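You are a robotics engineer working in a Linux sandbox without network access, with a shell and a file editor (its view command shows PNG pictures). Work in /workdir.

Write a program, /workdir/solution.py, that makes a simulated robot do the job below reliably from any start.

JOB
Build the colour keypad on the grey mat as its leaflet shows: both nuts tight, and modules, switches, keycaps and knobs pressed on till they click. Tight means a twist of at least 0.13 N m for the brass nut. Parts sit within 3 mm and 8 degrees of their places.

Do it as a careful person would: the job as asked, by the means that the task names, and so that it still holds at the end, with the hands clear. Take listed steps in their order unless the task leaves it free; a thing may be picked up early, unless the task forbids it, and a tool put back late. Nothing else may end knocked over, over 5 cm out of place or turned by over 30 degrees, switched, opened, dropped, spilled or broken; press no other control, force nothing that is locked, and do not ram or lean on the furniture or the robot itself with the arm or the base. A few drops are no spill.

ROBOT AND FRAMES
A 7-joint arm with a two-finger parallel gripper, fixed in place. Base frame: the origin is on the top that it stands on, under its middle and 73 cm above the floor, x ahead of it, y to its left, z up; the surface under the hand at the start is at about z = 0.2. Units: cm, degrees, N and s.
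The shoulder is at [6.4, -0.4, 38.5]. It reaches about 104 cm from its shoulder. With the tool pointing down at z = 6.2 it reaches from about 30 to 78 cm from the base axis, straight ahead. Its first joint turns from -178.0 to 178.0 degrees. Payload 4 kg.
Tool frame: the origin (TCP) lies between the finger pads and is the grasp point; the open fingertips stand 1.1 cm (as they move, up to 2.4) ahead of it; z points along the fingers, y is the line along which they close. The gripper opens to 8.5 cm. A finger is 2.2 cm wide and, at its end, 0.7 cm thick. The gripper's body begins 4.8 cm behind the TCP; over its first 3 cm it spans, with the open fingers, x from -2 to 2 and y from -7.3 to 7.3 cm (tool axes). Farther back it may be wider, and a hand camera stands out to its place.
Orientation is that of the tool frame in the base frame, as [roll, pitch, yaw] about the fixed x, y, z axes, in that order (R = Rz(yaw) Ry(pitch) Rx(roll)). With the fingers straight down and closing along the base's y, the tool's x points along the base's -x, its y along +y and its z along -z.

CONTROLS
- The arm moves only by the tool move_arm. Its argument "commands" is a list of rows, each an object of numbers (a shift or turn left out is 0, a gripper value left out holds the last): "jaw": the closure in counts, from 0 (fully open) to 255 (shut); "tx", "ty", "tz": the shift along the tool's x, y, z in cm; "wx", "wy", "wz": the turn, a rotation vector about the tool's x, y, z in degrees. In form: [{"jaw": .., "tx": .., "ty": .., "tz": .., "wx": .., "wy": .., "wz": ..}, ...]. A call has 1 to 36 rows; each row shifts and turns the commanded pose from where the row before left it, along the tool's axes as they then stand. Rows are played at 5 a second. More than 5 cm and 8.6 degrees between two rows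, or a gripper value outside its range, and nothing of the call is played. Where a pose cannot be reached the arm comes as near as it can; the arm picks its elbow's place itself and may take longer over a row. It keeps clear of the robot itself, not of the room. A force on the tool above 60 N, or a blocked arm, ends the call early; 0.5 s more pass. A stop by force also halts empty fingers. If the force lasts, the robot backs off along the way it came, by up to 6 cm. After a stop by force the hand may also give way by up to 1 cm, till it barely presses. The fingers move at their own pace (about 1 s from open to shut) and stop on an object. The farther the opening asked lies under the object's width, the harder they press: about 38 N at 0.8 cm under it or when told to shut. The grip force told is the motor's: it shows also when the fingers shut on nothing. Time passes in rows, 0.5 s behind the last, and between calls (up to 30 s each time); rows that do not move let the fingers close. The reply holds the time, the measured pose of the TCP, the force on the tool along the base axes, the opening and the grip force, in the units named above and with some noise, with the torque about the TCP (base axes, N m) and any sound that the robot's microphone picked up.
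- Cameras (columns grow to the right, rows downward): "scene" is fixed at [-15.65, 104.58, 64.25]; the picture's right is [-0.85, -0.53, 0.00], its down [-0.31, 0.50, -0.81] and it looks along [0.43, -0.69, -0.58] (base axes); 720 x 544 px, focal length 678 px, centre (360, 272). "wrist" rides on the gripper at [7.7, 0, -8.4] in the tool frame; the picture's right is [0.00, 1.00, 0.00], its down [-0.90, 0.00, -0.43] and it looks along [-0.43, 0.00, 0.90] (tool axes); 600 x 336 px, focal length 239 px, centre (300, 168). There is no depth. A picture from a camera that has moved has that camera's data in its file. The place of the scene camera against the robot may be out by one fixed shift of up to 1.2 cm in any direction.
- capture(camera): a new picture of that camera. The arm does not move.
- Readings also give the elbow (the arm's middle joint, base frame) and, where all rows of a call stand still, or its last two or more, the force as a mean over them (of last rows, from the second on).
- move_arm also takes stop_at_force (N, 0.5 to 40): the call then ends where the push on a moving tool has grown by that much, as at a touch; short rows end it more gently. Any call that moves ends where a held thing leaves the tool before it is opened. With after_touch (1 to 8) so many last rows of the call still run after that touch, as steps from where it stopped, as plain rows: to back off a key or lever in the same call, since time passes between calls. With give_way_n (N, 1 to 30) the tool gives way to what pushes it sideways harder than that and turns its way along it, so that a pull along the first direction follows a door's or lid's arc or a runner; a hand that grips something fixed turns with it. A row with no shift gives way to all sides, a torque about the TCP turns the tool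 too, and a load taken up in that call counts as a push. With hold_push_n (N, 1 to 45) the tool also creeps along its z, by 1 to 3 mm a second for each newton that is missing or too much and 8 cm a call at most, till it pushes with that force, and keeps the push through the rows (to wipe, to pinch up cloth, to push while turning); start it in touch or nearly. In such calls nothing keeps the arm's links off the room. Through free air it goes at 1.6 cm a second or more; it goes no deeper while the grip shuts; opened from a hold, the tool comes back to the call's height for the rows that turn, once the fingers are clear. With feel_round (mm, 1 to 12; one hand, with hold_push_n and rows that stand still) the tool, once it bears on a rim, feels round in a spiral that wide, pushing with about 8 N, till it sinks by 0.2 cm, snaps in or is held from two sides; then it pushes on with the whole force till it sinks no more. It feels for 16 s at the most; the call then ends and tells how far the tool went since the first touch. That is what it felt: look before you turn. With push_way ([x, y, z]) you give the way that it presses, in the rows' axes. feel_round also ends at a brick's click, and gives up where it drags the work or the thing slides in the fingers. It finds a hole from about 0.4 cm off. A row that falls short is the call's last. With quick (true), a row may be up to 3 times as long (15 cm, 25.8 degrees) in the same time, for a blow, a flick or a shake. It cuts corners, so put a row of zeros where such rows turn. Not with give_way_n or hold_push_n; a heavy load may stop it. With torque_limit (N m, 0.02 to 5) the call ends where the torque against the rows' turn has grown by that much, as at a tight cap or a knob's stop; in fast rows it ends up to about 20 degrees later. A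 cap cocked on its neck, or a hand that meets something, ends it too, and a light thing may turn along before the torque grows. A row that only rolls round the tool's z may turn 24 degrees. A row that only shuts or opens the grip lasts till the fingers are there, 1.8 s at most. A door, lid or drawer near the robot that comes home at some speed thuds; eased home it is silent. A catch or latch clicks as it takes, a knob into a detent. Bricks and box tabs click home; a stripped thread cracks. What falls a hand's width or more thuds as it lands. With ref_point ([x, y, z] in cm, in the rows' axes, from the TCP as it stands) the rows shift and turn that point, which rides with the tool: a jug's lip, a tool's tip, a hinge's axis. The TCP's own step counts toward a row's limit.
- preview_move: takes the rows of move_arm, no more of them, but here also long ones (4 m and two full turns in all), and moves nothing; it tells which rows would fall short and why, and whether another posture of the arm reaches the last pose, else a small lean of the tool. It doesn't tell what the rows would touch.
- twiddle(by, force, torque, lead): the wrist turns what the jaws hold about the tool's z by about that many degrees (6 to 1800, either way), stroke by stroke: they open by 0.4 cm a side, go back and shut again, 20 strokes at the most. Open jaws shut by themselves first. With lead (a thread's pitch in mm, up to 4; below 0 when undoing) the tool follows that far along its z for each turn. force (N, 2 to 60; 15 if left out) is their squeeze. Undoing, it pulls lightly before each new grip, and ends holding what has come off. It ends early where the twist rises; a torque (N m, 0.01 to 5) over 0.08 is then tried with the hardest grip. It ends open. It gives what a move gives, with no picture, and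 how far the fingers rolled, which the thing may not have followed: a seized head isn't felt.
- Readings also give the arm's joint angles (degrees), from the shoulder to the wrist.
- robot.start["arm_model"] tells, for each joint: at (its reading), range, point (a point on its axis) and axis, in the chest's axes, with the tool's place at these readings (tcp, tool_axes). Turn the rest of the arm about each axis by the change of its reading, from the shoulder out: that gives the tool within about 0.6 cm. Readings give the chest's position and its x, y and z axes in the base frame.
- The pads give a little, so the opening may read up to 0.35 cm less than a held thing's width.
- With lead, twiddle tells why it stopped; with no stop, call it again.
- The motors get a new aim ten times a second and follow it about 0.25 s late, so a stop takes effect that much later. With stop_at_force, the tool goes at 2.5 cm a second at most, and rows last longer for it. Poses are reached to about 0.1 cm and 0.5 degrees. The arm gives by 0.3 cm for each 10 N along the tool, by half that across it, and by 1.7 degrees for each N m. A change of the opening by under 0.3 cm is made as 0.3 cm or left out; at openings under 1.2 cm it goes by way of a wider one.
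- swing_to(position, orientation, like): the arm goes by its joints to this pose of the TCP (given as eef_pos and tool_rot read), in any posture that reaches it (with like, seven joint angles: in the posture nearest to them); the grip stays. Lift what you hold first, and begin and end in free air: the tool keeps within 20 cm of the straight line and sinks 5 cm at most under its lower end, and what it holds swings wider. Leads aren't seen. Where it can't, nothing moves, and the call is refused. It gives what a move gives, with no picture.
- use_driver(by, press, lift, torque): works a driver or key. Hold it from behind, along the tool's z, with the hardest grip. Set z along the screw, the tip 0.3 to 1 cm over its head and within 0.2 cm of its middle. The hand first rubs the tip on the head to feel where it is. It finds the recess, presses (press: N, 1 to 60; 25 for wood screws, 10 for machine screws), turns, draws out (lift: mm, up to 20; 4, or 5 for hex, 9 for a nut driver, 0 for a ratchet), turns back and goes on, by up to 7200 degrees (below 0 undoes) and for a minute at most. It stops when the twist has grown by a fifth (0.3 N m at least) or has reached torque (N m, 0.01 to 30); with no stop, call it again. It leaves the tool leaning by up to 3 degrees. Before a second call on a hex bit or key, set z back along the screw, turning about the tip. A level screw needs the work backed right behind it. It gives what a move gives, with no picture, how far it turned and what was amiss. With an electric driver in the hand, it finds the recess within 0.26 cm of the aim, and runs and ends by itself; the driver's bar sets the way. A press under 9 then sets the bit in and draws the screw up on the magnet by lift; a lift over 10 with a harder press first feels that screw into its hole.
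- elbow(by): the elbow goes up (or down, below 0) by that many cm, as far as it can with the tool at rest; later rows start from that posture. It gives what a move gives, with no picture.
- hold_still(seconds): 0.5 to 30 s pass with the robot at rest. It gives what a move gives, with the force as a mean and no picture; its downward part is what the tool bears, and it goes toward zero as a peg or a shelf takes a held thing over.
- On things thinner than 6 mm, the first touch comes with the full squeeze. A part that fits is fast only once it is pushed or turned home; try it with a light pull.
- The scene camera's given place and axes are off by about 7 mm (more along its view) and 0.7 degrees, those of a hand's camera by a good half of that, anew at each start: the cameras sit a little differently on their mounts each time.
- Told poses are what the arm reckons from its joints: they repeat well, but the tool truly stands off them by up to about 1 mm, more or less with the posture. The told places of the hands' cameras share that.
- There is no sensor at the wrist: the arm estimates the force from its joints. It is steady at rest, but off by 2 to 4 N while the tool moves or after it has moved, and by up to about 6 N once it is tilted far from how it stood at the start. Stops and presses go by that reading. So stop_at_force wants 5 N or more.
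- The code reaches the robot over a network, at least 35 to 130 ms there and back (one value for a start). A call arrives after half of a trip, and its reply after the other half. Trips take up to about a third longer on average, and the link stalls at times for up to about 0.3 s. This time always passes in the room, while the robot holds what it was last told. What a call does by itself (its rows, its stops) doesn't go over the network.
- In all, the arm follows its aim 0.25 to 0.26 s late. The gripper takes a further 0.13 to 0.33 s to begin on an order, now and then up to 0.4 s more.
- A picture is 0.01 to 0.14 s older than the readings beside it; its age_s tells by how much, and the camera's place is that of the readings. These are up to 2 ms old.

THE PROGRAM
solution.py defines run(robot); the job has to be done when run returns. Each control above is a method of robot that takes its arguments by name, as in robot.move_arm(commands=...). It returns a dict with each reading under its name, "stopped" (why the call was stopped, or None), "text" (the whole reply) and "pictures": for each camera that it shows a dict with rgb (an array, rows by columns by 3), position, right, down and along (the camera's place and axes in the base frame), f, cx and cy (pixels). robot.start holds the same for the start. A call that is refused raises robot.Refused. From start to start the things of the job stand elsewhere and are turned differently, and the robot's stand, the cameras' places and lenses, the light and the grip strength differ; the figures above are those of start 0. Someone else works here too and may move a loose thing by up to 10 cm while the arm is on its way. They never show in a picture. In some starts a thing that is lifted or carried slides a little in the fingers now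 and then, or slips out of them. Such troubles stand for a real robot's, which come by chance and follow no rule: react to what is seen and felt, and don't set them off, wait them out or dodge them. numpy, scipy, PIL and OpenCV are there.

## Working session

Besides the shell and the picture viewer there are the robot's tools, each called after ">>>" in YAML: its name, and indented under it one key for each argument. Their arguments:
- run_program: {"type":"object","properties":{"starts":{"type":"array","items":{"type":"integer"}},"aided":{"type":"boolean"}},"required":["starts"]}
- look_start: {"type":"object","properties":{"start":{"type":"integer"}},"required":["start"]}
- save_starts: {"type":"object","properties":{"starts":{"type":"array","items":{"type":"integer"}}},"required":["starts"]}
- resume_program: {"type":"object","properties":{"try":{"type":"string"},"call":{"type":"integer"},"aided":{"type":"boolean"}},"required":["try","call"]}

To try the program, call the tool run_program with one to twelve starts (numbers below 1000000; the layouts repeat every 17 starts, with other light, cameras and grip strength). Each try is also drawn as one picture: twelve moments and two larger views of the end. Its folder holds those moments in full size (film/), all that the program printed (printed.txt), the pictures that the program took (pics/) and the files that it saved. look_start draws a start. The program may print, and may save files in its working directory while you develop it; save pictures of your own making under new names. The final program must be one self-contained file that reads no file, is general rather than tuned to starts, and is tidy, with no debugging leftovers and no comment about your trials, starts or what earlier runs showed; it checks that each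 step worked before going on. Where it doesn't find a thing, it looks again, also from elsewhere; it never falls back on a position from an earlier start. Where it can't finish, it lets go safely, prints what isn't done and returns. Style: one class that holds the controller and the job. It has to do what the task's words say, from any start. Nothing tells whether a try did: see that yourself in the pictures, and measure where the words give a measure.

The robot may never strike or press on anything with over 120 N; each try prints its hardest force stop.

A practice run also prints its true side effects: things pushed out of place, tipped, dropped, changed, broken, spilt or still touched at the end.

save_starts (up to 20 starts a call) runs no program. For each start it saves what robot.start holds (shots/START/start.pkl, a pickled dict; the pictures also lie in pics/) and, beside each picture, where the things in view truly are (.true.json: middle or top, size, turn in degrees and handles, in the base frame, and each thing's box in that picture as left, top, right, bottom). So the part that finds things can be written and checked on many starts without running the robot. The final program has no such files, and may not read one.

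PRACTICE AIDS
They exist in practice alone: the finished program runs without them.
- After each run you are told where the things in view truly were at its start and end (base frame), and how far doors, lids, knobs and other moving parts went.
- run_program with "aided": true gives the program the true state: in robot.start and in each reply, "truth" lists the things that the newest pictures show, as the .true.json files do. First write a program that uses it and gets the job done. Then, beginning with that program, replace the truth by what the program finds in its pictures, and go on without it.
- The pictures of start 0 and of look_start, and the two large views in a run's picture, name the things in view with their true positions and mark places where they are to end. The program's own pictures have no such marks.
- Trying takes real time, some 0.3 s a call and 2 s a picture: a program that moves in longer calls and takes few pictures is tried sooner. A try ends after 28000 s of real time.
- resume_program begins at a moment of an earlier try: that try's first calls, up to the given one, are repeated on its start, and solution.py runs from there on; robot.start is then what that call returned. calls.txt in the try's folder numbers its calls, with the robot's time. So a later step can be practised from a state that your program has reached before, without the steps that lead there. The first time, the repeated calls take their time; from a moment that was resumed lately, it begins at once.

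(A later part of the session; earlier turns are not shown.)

```bash
cd /workdir && cat build.sh && wc -l src/* && cat src/a_geometry.py src/b_models.py
```

```text
#!/bin/bash
cd /workdir; cat src/[a-d]_*.py > core.py; cat src/[a-z]_*.py > full.py
   80 src/a_geometry.py
  190 src/b_models.py
  256 src/c_vision.py
   32 src/d_parts.py
  100 src/e_reach.py
    8 src/f_trouble.py
  185 src/g_controller.py
  135 src/h_survey.py
  192 src/i_hand.py
  257 src/j_keypad.py
    4 src/z_run.py
 1439 total
"""Builds the colour keypad on the grey mat, in the order of its leaflet.

Units are cm, degrees, N and N m. Poses are 4 x 4 matrices in the base frame unless named otherwise.
Things are found by fitting small solid models to the edges in the wrist camera's pictures.
"""
from dataclasses import dataclass
from functools import cache
from itertools import product
from types import SimpleNamespace

import cv2
import numpy as np
from scipy import fft
from scipy.spatial.transform import Rotation

# ---------------------------------------------------------------------------------------- geometry

UP = np.array([0.0, 0.0, 1.0])
inverse = np.linalg.inv
norm = np.linalg.norm


def shift(x=0.0, y=0.0, z=0.0):
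    pose = np.eye(4)
    pose[:3, 3] = x, y, z
    return pose


def turn(x=0.0, y=0.0, z=0.0):
    """The turn by a rotation vector."""
    pose = np.eye(4)
    pose[:3, :3] = Rotation.from_rotvec([x, y, z], degrees=True).as_matrix()
    return pose


def frame(x, y, z, yaw=0.0):
    return shift(x, y, z) @ turn(z=yaw)


def carry(pose, points):
    return np.asarray(points, float) @ pose[:3, :3].T + pose[:3, 3]


def rotation_vector(pose):
    return Rotation.from_matrix(pose[:3, :3]).as_rotvec(degrees=True)


def wrap(angle, period=360.0):
    return (angle + period / 2) % period - period / 2


def yaw_of(pose):
    return np.degrees(np.arctan2(pose[1, 0], pose[0, 0]))


def tilt_of(pose):
    return np.degrees(np.arccos(np.clip(pose[2, 2], -1, 1)))


def apart(first, second):
    """The level distance between two poses."""
    return norm(first[:2, 3] - second[:2, 3])


def unit(vectors):
    return vectors / np.maximum(norm(vectors, axis=-1, keepdims=True), 1e-9)


def oblong(length, width, z, x=0.0, y=0.0):
    corners = np.array([[-1, -1, 0], [1, -1, 0], [1, 1, 0], [-1, 1, 0]])
    return corners * [length / 2, width / 2, 0] + [x, y, z]


def disc(radius, z, x=0.0, y=0.0):
    count = 16 if radius > 0.4 else 8
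    angles = np.arange(count) * 2 * np.pi / count
    radius /= np.cos(np.pi / count) ** 0.67
    return np.c_[x + radius * np.cos(angles), y + radius * np.sin(angles), np.full(count, z)]


# ------------------------------------------------------------------------------------------ models

# The step in (log brightness, red over green, yellow over blue) from the surroundings into each paint.
CONTRAST = {
    "light": (1.0, 0.0, 0.0), "dark": (-1.0, 0.0, 0.0), "black": (-1.0, 0.0, 0.0), "shadow": (-1.0, 0.0, 0.0),
    "red": (0.0, 0.7, 0.3), "green": (0.0, -0.9, 0.2), "blue": (0.0, -0.3, -0.8),
    "yellow": (0.0, 0.2, 0.8), "purple": (0.0, 0.5, -0.8), "white": (1.0, 0.0, 0.0),
    "cream": (0.9, 0.0, 0.8), "brass": (0.0, 0.3, 0.8), "wood": (0.0, 0.8, 0.8),
    "navy": (-0.25, -0.3, -0.9), "tin": (0.3, 0.3, 0.9), "bare": (0.0, 1.2, -0.3),
}
# The same for upright faces, which lie in the shade.
SIDE_CONTRAST = {**CONTRAST, "white": (-1.0, 0.0, 0.0)}
SHADED = ("red", "green", "blue", "yellow", "purple", "white", "cream", "brass")


def solid(paint, *levels):
    """A convex solid through the given outlines, from the bottom up; one outline makes a flat mark."""
    sides = [unit(np.cross(np.roll(low, -1, 0) - low, high - low)) for low, high in zip(levels, levels[1:])]
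    bands = [np.tile(-UP, (len(levels[0]), 1)), *sides, np.tile(UP, (len(levels[0]), 1))]
    edges = [(ring, np.roll(ring, -1, 0), below, above) for ring, below, above in zip(levels, bands, bands[1:])]
    edges += [(low, high, side, np.roll(side, 1, 0)) for low, high, side in zip(levels, levels[1:], sides)]
    normals = np.vstack([-UP, UP, *sides])
    anchors = np.vstack([levels[0][0], levels[-1][0], *levels[:-1]])
    corners = np.vstack(levels)
    return SimpleNamespace(paint=paint, levels=levels, corners=corners, low=corners.min(0), high=corners.max(0),
                           flat=not sides,
                           edges=[np.vstack(column) for column in zip(*edges)],
                           planes=np.c_[normals, -np.sum(normals * anchors, 1)])


def block(paint, length, width, bottom, top, x=0.0, y=0.0):
    return solid(paint, oblong(length, width, bottom, x, y), oblong(length, width, top, x, y))


def drum(paint, radius, bottom, top, x=0.0, y=0.0):
    return solid(paint, disc(radius, bottom, x, y), disc(radius, top, x, y))


def moved(solids, pose):
    return [solid(body.paint, *(carry(pose, level) for level in body.levels)) for body in solids]


def model(solids, spacing, glinting=None):
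    """Sample points along the edges of some solids, with the two faces that meet at each.

    A solid without paint only hides others. glinting is a second model, for a part that looks different where it
    mirrors the light.
    """
    rows = []
    for index, body in enumerate(solids):
        for start, end, first, second in zip(*body.edges) if body.paint else []:
            length = norm(end - start)
            count = max(1, int(length / spacing))
            for share in (np.arange(count) + 0.5) / count:
                rows.append([*(start + share * (end - start)), *unit(end - start), *first, *second,
                             *body.corners.mean(0), *CONTRAST[body.paint], index, min(1, length / spacing)])
    table = np.array(rows)
    paints = np.array([body.paint or "" for body in solids])[table[:, 18].astype(int)]
    corners = np.vstack([body.corners for body in solids])
    return SimpleNamespace(solids=solids, point=table[:, 0:3], tangent=table[:, 3:6], first=table[:, 6:9],
                           second=table[:, 9:12], inside=table[:, 12:15], contrast=table[:, 15:18],
                           side_contrast=np.array([SIDE_CONTRAST[paint] for paint in paints]),
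                           weight=table[:, 19], shaded=np.isin(paints, SHADED), paint=paints,
                           corners=corners, low=corners.min(0), high=corners.max(0), glinting=glinting)


# The keypad's frame: x runs from the modules to the knobs, y to the back row of keys, z = 0 under the base.
STUDS = (-10.8, 10.8)
SOCKETS = {"radio": -7.5, "screen": -4.1}
KEYS = {"red": (-0.8, 1.55), "green": (2.0, 1.55), "blue": (4.8, 1.55),
        "yellow": (-0.8, -1.55), "white": (2.0, -1.55), "purple": (4.8, -1.55)}
SHAFTS = ((7.9, 1.55), (7.9, -1.55))
MAT_TOP, RACK_TOP = 0.2, 1.2

PIN_ROWS = [solid("light", oblong(0.22, 3.25, 0.93, x)) for x in (-0.8, 0.8)]
PLUG = block("shadow", 1.15, 2.75, 0, 0.7)
GLASS = block("black", 1.42, 3.4, 0.92, 1.3)


def radio_fittings(paint):
    """The radio's shield, its socket at the front and its aerial at the back."""
    return [block(paint, 1.25, 1.7, 0.92, 1.2, 0, 0.28), block(paint, 0.72, 0.56, 0.92, 1.24, 0, -1.47),
            solid(paint, oblong(1.22, 0.42, 0.93, 0, 1.49))]


MODELS = {
    "mat": model([solid("dark", oblong(56, 32, 0))], 1.0),
    "rack": model([block("wood", 1.0, 16.0, 0, 1.0, x) for x in (-6.5, 6.5)] + [block("wood", 12, 1.0, 0, 0.6)], 0.5),
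    "base": model([block("dark", 24.95, 6.95, 0.35, 1.0), solid("light", oblong(24.7, 6.7, 1.0))]
                  + [block("dark", 19, 0.6, 1.0, 1.6, 0, y) for y in (-2, 2)]
                  + [solid("brass", disc(0.55, 1.45, x)) for x in STUDS]
                  + [solid("light", disc(0.2, 3.3, x)) for x in STUDS], 0.4),
    "board": model([solid("green", oblong(23.56, 5.8, 0.2))]
                   + [block(None, 20, 0.35, 0, 0.6, 0, y) for y in (-2.8, 2.8)]
                   + [solid("brass", disc(0.63, 0.6, x)) for x in STUDS]
                   + [solid("dark", disc(0.3, 0.6, x)) for x in STUDS]
                   + [block("bare", 1.55, 3.14, 0.2, 1.05, x) for x in SOCKETS.values()]
                   + [block("bare", 1.2, 1.2, 0.2, 0.62, *at) for at in SHAFTS]
                   + [solid("light", oblong(0.44, 0.4, 0.28, x, y - 0.38)) for x, y in KEYS.values()]
                   + [solid("bare", oblong(1.1, 0.44, 0.28, x, y + 0.32)) for x, y in KEYS.values()], 0.35),
    "plate": model([solid("light", oblong(23.6, 5.79, 0.3))]
                   + [solid("dark", disc(0.3, 0.3, x)) for x in STUDS]
                   + [solid("dark", oblong(1.74, 3.32, 0.3, x)) for x in SOCKETS.values()]
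                   + [solid("dark", oblong(1.4, 1.4, 0.3, *at)) for at in KEYS.values()]
                   + [solid("dark", disc(0.55, 0.3, *at)) for at in SHAFTS], 0.35),
    "nut": model([drum("brass", 1.04, 0, 1.4), solid("dark", disc(0.25, 1.4))], 0.2),
    "radio": model([block("navy", 1.9, 3.6, 0.7, 0.92), *radio_fittings("tin"), PLUG], 0.2,
                   glinting=model([*PIN_ROWS, *radio_fittings("light")], 0.2)),
    "screen": model([block("black", 1.9, 3.6, 0.7, 0.92), GLASS, PLUG], 0.2, glinting=model([*PIN_ROWS, GLASS], 0.2)),
    "switch": model([solid("cream", oblong(1.55, 1.55, 0.5), oblong(1.55, 1.55, 1.2), oblong(1.27, 1.27, 1.33)),
                     block("red", 0.45, 0.45, 1.33, 1.65), block("shadow", 1.3, 1.3, 0, 0.5)], 0.15),
    "knob": model([drum("black", 0.88, 0, 1.62), solid("light", disc(0.72, 1.62))], 0.2),
    **{colour: model([solid(colour, oblong(1.79, 1.79, 0), oblong(1.79, 1.79, 0.8), oblong(1.4, 1.4, 1.2))], 0.2)
       for colour in KEYS},
}
OUTLINES = {**MODELS, "base": model([solid("dark", oblong(24.95, 6.95, 1.0))] + MODELS["base"].solids[2:6], 0.4)}


def part(period, width, grip, entry, bulk, hue=None, chance=0.45):
    """What the job needs to know of a kind of part.

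    period is the turn after which it looks the same, width its size between the fingers, grip the height of the
    fingertips over its bottom, entry the height over its seat at which it can first meet the keypad, bulk the room
    it takes, hue its colour, and chance the likeness that other things reach.
    """
    return SimpleNamespace(period=period, width=width, grip=grip, entry=entry, bulk=bulk, hue=hue, chance=chance)


def lump(length, width, height, x=0.0):
    return [block("dark", length, width, 0, height, x)]


CAP_HUES = {"red": (0.93, 0.52), "green": (-0.67, 0.22), "blue": (-0.22, -0.71),
            "yellow": (0.18, 0.8), "white": (0.03, 0.05), "purple": (0.4, -0.35)}
PARTS = {
    "rack": part(180, None, None, None, MODELS["rack"].solids, chance=0.08),
    "base": part(180, 7.0, 0.2, None, lump(25, 7, 1.6) + [lump(1, 1, 3.3, x)[0] for x in STUDS], chance=0.33),
    "board": part(360, 5.8, 0.05, 1.7, lump(23.6, 5.8, 0.6) + lump(5, 3.2, 1.05, -5.8) + lump(0.6, 3.7, 2.3, 7.9),
                  chance=0.35),
    "plate": part(360, 5.8, -0.6, 1.7, lump(23.6, 5.8, 0.3), chance=0.4),
    "nut": part(15, 2.1, 0.35, 0.8, lump(1.9, 1.9, 1.4), (0.3, 0.7)),
    "radio": part(360, 3.6, 0.55, 0.65, lump(1.9, 3.6, 1.3), (-0.08, -0.28), 0.34),
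    "screen": part(180, 3.6, 0.55, 0.65, lump(1.9, 3.6, 1.3), (0.03, 0.03), 0.48),
    "switch": part(90, 1.55, 0.65, 0.5, lump(1.55, 1.55, 1.65), (0.2, 0.2), 0.38),
    "knob": part(15, 1.76, 0.45, 1.15, lump(1.6, 1.6, 1.62), (0.02, 0.02)),
    **{colour: part(90, 1.8, 0.15, 0.4, lump(1.8, 1.8, 1.2), hue) for colour, hue in CAP_HUES.items()},
}
SMALL = [kind for kind, entry in PARTS.items() if entry.hue]

# The leaflet's steps: each part with its seat in the keypad's frame.
STEPS = [SimpleNamespace(kind=kind, seat=shift(*at)) for kind, *at in (
    ("base", 0, 0, 0), ("board", 0, 0, 1.6), ("plate", 0, 0, 2.2),
    *(("nut", x, 0, 2.5) for x in STUDS),
    *((kind, x, 0, 2.02) for kind, x in SOCKETS.items()),
    *(("switch", *at, 2.0) for at in KEYS.values()),
    *((colour, *at, 3.3) for colour, at in KEYS.items()),
    *(("knob", *at, 2.75) for at in SHAFTS))]


@dataclass(eq=False)
class Thing:
    """Something that is thought to lie at a pose; score is its last likeness, merit all the evidence for it."""

    kind: str
    pose: np.ndarray
    score: float = 0.0
    merit: float = 1.0
    grip: np.ndarray = None

    def __post_init__(self):
        self.bulk = PARTS[self.kind].bulk


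def fingertip(opening):
    """How far the fingertips stand ahead of the TCP; they swing on an arc."""
    return 1.1 + 5.715 * (np.sqrt(1 - (opening / 11.43 - 0.094) ** 2) - 0.759)


def finger_solids(opening):
    """What the gripper hides from the wrist camera, in the tool frame."""
    tip, solids = fingertip(opening), [block("black", 4.4, 15, -9, -4.0)]
    for side in (-1, 1):
        inner = side * opening / 2
        solids += [solid("black", oblong(2.3, 1.7, tip - 3.8, 0, inner + side * 0.8),
                         oblong(2.3, 0.85, tip, 0, inner + side * 0.38)),
                   solid("black", oblong(4, 7, -5, 0, inner + side * 3.5),
                         oblong(2.6, 3, tip - 3.8, 0, inner + side * 1.5))]
    return solids
```

```bash
cd /workdir && cat src/c_vision.py src/d_parts.py
```

```text
# ------------------------------------------------------------------------------------------ vision


def told_camera(picture):
    pose = shift(*picture["position"])
    axes = np.column_stack([picture["right"], picture["down"], picture["along"]])
    pose[:3, :3] = Rotation.from_matrix(axes).as_matrix()
    return pose


def neutral_colour(rgb):
    """The colour of the dull surfaces that fill most of a picture."""
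    pixels = cv2.blur(rgb.astype(np.float32), (5, 5))[::4, ::4].reshape(-1, 3)
    brightness = pixels.mean(1)
    return np.median(pixels[brightness > 0.6 * np.median(brightness)], axis=0)


def make_view(picture, camera, neutral):
    """A picture as (log brightness, red over green, yellow over blue), with the neutral colour at zero."""
    rgb = cv2.GaussianBlur(picture["rgb"].astype(np.float32), (0, 0), 0.6) / np.float32(neutral)
    red, green, blue = rgb.transpose(2, 0, 1)
    level = rgb.mean(2)
    image = np.dstack([np.log((level + 0.3) / 1.3), (red - green) / (level + 0.25),
                       ((red + green) / 2 - blue) / (level + 0.25)]).astype(np.float32)
    return SimpleNamespace(picture=picture, image=image, slope=np.dstack(np.gradient(image, axis=(1, 0))),
                           camera=camera, focal=picture["f"], centre=np.array([picture["cx"], picture["cy"]]),
                           size=np.array(image.shape[1::-1]), blockers=[])


def project(view, points):
    local = (np.asarray(points) - view.camera[:3, 3]) @ view.camera[:3, :3]
    return view.centre + view.focal * local[..., :2] / np.maximum(local[..., 2:], 1e-3)


def unproject(view, pixel, z):
    ray = view.camera[:3, :3] @ np.append((np.asarray(pixel) - view.centre) / view.focal, 1.0)
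    return view.camera[:3, 3] + ray * (z - view.camera[2, 3]) / min(ray[2], -1e-3)


def sample(image, pixels):
    """Values at (rows, columns, 2) sub-pixel places."""
    places = np.clip(pixels - 0.5, -9, 9999).astype(np.float32)
    return cv2.remap(image, places, None, cv2.INTER_LINEAR, borderMode=cv2.BORDER_REPLICATE)


def hidden(points, eye, solids):
    """Which points have one of the solids between them and the eye, all in the same frame."""
    result = np.zeros(len(points), bool)
    for body in solids:
        if not body.flat:
            height = points @ body.planes[:, :3].T + body.planes[:, 3] + 0.02
            slope = (eye - points) @ body.planes[:, :3].T
            crossing = -height / np.where(np.abs(slope) < 1e-9, 1e-9, slope)
            enter = np.where(slope < 0, crossing, 0).max(1)
            result |= np.maximum(enter, 0) < np.where(slope >= 0, crossing, 1).min(1).clip(max=1)
    return result


def in_sight(view, points):
    """Which points lie in the picture and clear of the hand and what it holds."""
    pixels = project(view, points)
    seen = np.all((pixels > 3) & (pixels < view.size - 3), axis=1)
    for pose, solids in view.blockers:
        back = inverse(pose)
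        seen[seen] = ~hidden(carry(back, points[seen]), carry(back, view.camera[:3, 3]), solids)
    return seen


def visible_edges(view, shape, pose):
    """The edge points of a model that a view should show: outlines, and creases under lit faces."""
    eye = carry(inverse(pose), view.camera[:3, 3])
    ray = eye - shape.point
    first, second = np.sum(shape.first * ray, 1) > 0, np.sum(shape.second * ray, 1) > 0
    lighter = (shape.first - shape.second) @ pose[2, :3]
    crease = first & second & shape.shaded & (np.abs(lighter) > 0.3)
    face = np.where(first[:, None], shape.first, shape.second)
    steep = (face @ pose[2, :3] < 0.3) & (np.sum(face * unit(ray), 1) > 0.2)
    contrast = np.where(steep[:, None], shape.side_contrast, shape.contrast)
    chosen = np.flatnonzero((first != second) | crease)
    chosen = chosen[~hidden(shape.point[chosen], eye, shape.solids)]
    chosen = chosen[in_sight(view, carry(pose, shape.point[chosen]))]
    crease, point = crease[chosen, None], shape.point[chosen]
    outward = np.where(crease, (shape.second - shape.first)[chosen] * np.sign(lighter[chosen, None]),
                       point - shape.inside[chosen])
    across = np.cross(ray[chosen], shape.tangent[chosen])
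    across = (across * np.sign(np.sum(across * outward, 1, keepdims=True))) @ pose[:3, :3].T
    in_picture = across @ view.camera[:3, :2]
    point = carry(pose, point)
    depth = (point - view.camera[:3, 3]) @ view.camera[:3, 2:3]
    scale = view.focal / depth / np.maximum(norm(in_picture, axis=1, keepdims=True), 1e-9)
    return SimpleNamespace(point=point, pixel=project(view, point), normal=unit(in_picture), gain=across * scale,
                           contrast=np.where(crease, [1.0, 0.0, 0.0], contrast[chosen]), paint=shape.paint[chosen],
                           course=shape.tangent[chosen, :2] ** 2,
                           weight=shape.weight[chosen] * np.where(crease[:, 0], 0.5, 1.0))


def measure_edges(view, edges, reach):
    """For each edge point: how many pixels outward the nearest fitting step lies, and how clear it is."""
    steps = np.arange(-reach - 1.5, reach + 1.6, 0.5)
    profile = sample(view.image, edges.pixel[:, None] + edges.normal[:, None] * steps[:, None])
    profile = np.einsum("nsc,nc->ns", profile, edges.contrast)
    drop, steps = profile[:, :-2] - profile[:, 2:], steps[1:-1]
    before, middle, after = drop[:, :-2], drop[:, 1:-1], drop[:, 2:]
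    merit = np.sqrt(middle.clip(0)) * ((middle >= before) & (middle > after))
    merit *= np.exp(-0.5 * (steps[1:-1] / (0.8 * reach)) ** 2)
    best = np.arange(len(drop)), merit.argmax(1)
    bend = np.minimum(before[best] - 2 * middle[best] + after[best], -1e-6)
    offset = steps[1:-1][best[1]] + np.clip(0.25 * (before[best] - after[best]) / bend, -0.5, 0.5)
    strength = middle[best].clip(0) * (merit[best] > 0)
    return offset, strength ** 2 / (strength ** 2 + 0.03 ** 2)


def best_shift(view, edges, reach):
    """The whole-pixel shift that lays a model's edges best on the picture's, and how well they lie then."""
    steps = np.arange(-reach, reach + 1)
    columns = np.clip(edges.pixel[:, :1].astype(int) + steps, 0, view.size[0] - 1)
    rows = np.clip(edges.pixel[:, 1:].astype(int) + steps, 0, view.size[1] - 1)
    wanted = -(edges.normal[:, :, None] * edges.contrast[:, None]).reshape(-1, 6, 1).astype(np.float32)
    drop = (view.slope[rows[:, :, None], columns[:, None]].reshape(len(rows), -1, 6) @ wanted)[..., 0]
    scores = edges.weight @ (drop / (np.abs(drop) + 0.04)) / edges.weight.sum()
    row, column = divmod(scores.argmax(), len(steps))
    return np.array([steps[column], steps[row]]), scores.max()


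def looks_of(view, shape, pose):
    """The visible edges of each look that a model has."""
    looks = [visible_edges(view, look, pose) for look in (shape, shape.glinting) if look]
    return [edges for edges in looks if len(edges.point) >= 6]


def likeness(view, shape, pose):
    """How well a view agrees with a model at a pose, from -1 to 1; the paint that agrees least counts extra."""
    best = 0.0
    for edges in looks_of(view, shape, pose):
        sides = sample(view.image, edges.pixel[:, None] + edges.normal[:, None] * [[-1], [1]])
        drop = np.sum((sides[:, 0] - sides[:, 1]) * edges.contrast, axis=1)
        agreement, weight = drop / (np.abs(drop) + 0.08), edges.weight / edges.weight.sum()
        paints = [weight * (edges.paint == paint) for paint in set(edges.paint) - {"shadow"}]
        least = min((share @ agreement / share.sum() for share in paints if share.sum() > 0.06), default=0.0)
        best = max(best, 0.6 * weight @ agreement + 0.4 * least)
    return best


def edge_equations(view, shape, pose, reach):
    """Offsets of a model's edges in a view, with robust weights and the share that is borne out."""
    looks = looks_of(view, shape, pose)
    if not looks:
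        return None
    edges = looks[0] if len(looks) == 1 else max(looks, key=lambda look: best_shift(view, look, 1)[1])
    edges.offset, clarity = measure_edges(view, edges, reach)
    edges.trust = edges.weight * clarity / (1 + (edges.offset / (0.35 * reach)) ** 2)
    edges.borne = edges.weight * clarity * np.exp(-0.5 * (edges.offset / 0.8) ** 2)
    return edges


def motion_rows(edges, pivot):
    """The pixels by which each edge point moves per cm and per degree about a pivot."""
    return np.c_[edges.gain, np.radians(np.cross(edges.point - pivot, edges.gain))]


def nudged(pose, step):
    """A pose moved by a shift and a turn about its own origin, both along the base axes."""
    return shift(*(pose[:3, 3] + step[:3])) @ turn(*step[3:]) @ shift(*-pose[:3, 3]) @ pose


LYING = (9, 9, 1e-3, 1e-3, 1e-3, 90)
FREE = (9, 9, 0.3, 20, 20, 90)


def refine(views, shape, pose, doubt=LYING, reaches=(4, 3, 2, 2, 1.5, 1.5), axes=np.eye(3)):
    """Fits a model's pose to the views. doubt is how far the shifts and turns along axes may be out.

    The support is the share of its edges that is borne out, along its length or its width, whichever is less.
    """
    basis = np.kron(np.eye(2), axes) * doubt
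    total, found = np.zeros(6), []
    for reach in reaches:
        found = [edges for view in views if (edges := edge_equations(view, shape, pose, reach))]
        if not found:
            return SimpleNamespace(pose=pose, support=0.0)
        rows = np.vstack([motion_rows(edges, pose[:3, 3]) for edges in found]) @ basis
        weighted = rows.T * np.concatenate([edges.trust for edges in found])
        step = np.linalg.solve(weighted @ rows + np.eye(6),
                               weighted @ np.concatenate([edges.offset for edges in found]) - total)
        pose, total = nudged(pose, basis @ step), total + step
    support = sum(edges.borne @ edges.course for edges in found) / sum(
        edges.weight @ edges.course + 0.5 for edges in found)
    return SimpleNamespace(pose=pose, support=support.min())


def refine_long(views, shape, pose):
    """Fits a long part that may be out by up to a centimetre along its length."""
    fits = [refine(views, shape, pose @ shift(along)) for along in (0, -0.4, 0.4, -0.8, 0.8)]
    return refine(views, shape, max(fits, key=lambda fit: fit.support).pose)


def scan(views, shape, z, middle, within, scale, yaws, dull_inside=False):
    """Searches the table round a point for a large flat thing; gives its likeliest pose and the score."""
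    count = fft.next_fast_len(int(2 * (within + shape.high[0] + 3) * scale))
    line = (np.arange(count) - count // 2) / scale
    grid = np.dstack([*np.meshgrid(line + middle[0], line + middle[1]), np.full((count, count), z + shape.point[0, 2])])
    kinds, kind_of = np.unique(shape.contrast, axis=0, return_inverse=True)
    slopes, colour, cover = np.zeros((len(kinds), count, count), complex), np.zeros((count, count)), 0
    for view in views:
        seen = cv2.erode(in_sight(view, grid.reshape(-1, 3)).reshape(count, count).astype(np.uint8), np.ones((5, 5)))
        pixels_per_cell = view.focal / norm(view.camera[:3, 3] - [*middle, z]) / scale
        image = sample(cv2.GaussianBlur(view.image, (0, 0), max(0.5, 0.6 * pixels_per_cell)), project(view, grid))
        down, right = np.gradient(np.moveaxis(image @ kinds.T, 2, 0), axis=(1, 2))
        slopes += seen * (right + 1j * down) / (np.hypot(right, down) + 0.03)
        colour += seen * np.minimum(norm(image[..., 1:], axis=2) / 0.3, 1)
        cover = cover + seen
    spectra, colour = fft.fft2(slopes / np.maximum(cover, 1)), colour / np.maximum(cover, 1)
    colour_spectrum = fft.fft2(colour)
    barred = (norm(grid[..., :2], axis=2) < shape.high[1] + 12) | (np.hypot(*np.meshgrid(line, line)) > within)
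    level = np.abs(shape.tangent[:, 2]) < 0.1
    weight = shape.weight * level / np.sum(shape.weight * level)
    normal = shape.tangent[:, 1] - 1j * shape.tangent[:, 0]
    best = (-np.inf, None)
    for yaw in yaws:
        cells = np.round(carry(turn(z=yaw), shape.point)[:, :2] * scale).astype(int)
        stamp = np.zeros(spectra.shape, complex)
        np.add.at(stamp, (kind_of, cells[:, 1], cells[:, 0]), -normal * weight * np.exp(1j * np.radians(yaw)))
        product = np.sum(spectra * np.conj(fft.fft2(stamp)), axis=0)
        if dull_inside:
            area = cv2.fillConvexPoly(np.zeros((count, count)), cv2.convexHull(cells + count // 2), 1.0)
            product -= colour_spectrum * np.conj(fft.fft2(fft.ifftshift(area))) / area.sum()
        scores = fft.ifft2(product).real - 9 * barred
        row, column = np.unravel_index(scores.argmax(), scores.shape)
        if scores[row, column] > best[0]:
            best = (scores[row, column], frame(*grid[row, column, :2], z, yaw))
    return SimpleNamespace(score=best[0], pose=best[1])


def calibrate(views, mount, plate, height_doubt):
    """Fits the wrist camera's place on the tool, and the plate's pose, to views of the plate."""
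    doubt = np.array([1, 1, 1, 0.6, 0.6, 0.6, 9, 9, height_doubt, 1e-3, 1e-3, 3])
    total = np.zeros(12)
    for reach in (20, 8, 4, 3, 2, 2, 1.5, 1.5):
        normal, demand, supports = np.eye(12), -total, []
        for view in views:
            view.camera = view.tool @ mount
            edges = edge_equations(view, MODELS["plate"], plate, reach)
            supports.append(edges.borne.sum() / edges.weight.sum() if edges else 0.0)
            if edges:
                if reach > 4:
                    edges.offset, edges.trust = edges.normal @ best_shift(view, edges, reach)[0], edges.weight / 50
                of_camera = -motion_rows(edges, view.camera[:3, 3]) @ np.kron(np.eye(2), view.tool[:3, :3])
                rows = np.c_[of_camera, motion_rows(edges, plate[:3, 3])] * doubt
                normal += (rows.T * edges.trust) @ rows
                demand = demand + (rows.T * edges.trust) @ edges.offset
        step = np.linalg.solve(normal, demand)
        total += step
        mount, plate = nudged(mount, (step * doubt)[:6]), nudged(plate, (step * doubt)[6:])
    return SimpleNamespace(mount=mount, plate=plate, support=min(supports))


def blobs(view, middle, within):
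    """Places round a point where something small stands out from its surroundings, with its colour."""
    line = np.arange(-within - 3, within + 3, 1 / 6)
    grid = np.dstack([*np.meshgrid(line + middle[0], line + middle[1]), np.full((len(line),) * 2, 0.9)])
    image = sample(cv2.GaussianBlur(view.image, (0, 0), 0.6), project(view, grid))
    background = cv2.medianBlur(np.clip(image * 80 + 128, 0, 255).astype(np.uint8), 31) / 80 - 1.6
    excess = norm(image - background, axis=2)
    salience = cv2.GaussianBlur(excess / (excess + 0.25), (0, 0), 3.5)
    peaks = (salience == cv2.dilate(salience, np.ones((11, 11)))) & (salience > 0.25)
    peaks &= norm(grid[..., :2] - middle[:2], axis=2) < within
    weight = excess[..., None] ** 2
    colour = cv2.blur(image * weight, (7, 7)) / (cv2.blur(weight, (7, 7))[..., None] + 1e-9)
    seen = in_sight(view, grid[peaks])
    return [SimpleNamespace(point=point, colour=tint) for point, tint in zip(grid[peaks][seen], colour[peaks][seen])]


def locate(view, kind, poses, reach):
    """The best fit of a small part near the given poses, which may be out by reach."""
    shape, trials = MODELS[kind], []
    for pose in poses:
        centre = carry(pose, (shape.low + shape.high) / 2)
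        for edges in looks_of(view, shape, pose):
            pixels, score = best_shift(view, edges, int(reach * view.focal / norm(centre - view.camera[:3, 3])) + 1)
            trials.append((score, shift(*(unproject(view, project(view, centre) + pixels, centre[2]) - centre)) @ pose))
    if not trials:
        return None
    pose = refine([view], shape, max(trials, key=lambda trial: trial[0])[1], reaches=(2.5, 2, 1.5)).pose
    if in_sight(view, carry(pose, shape.point)).mean() < 0.8:
        return None
    return Thing(kind, pose, likeness(view, shape, pose))
```

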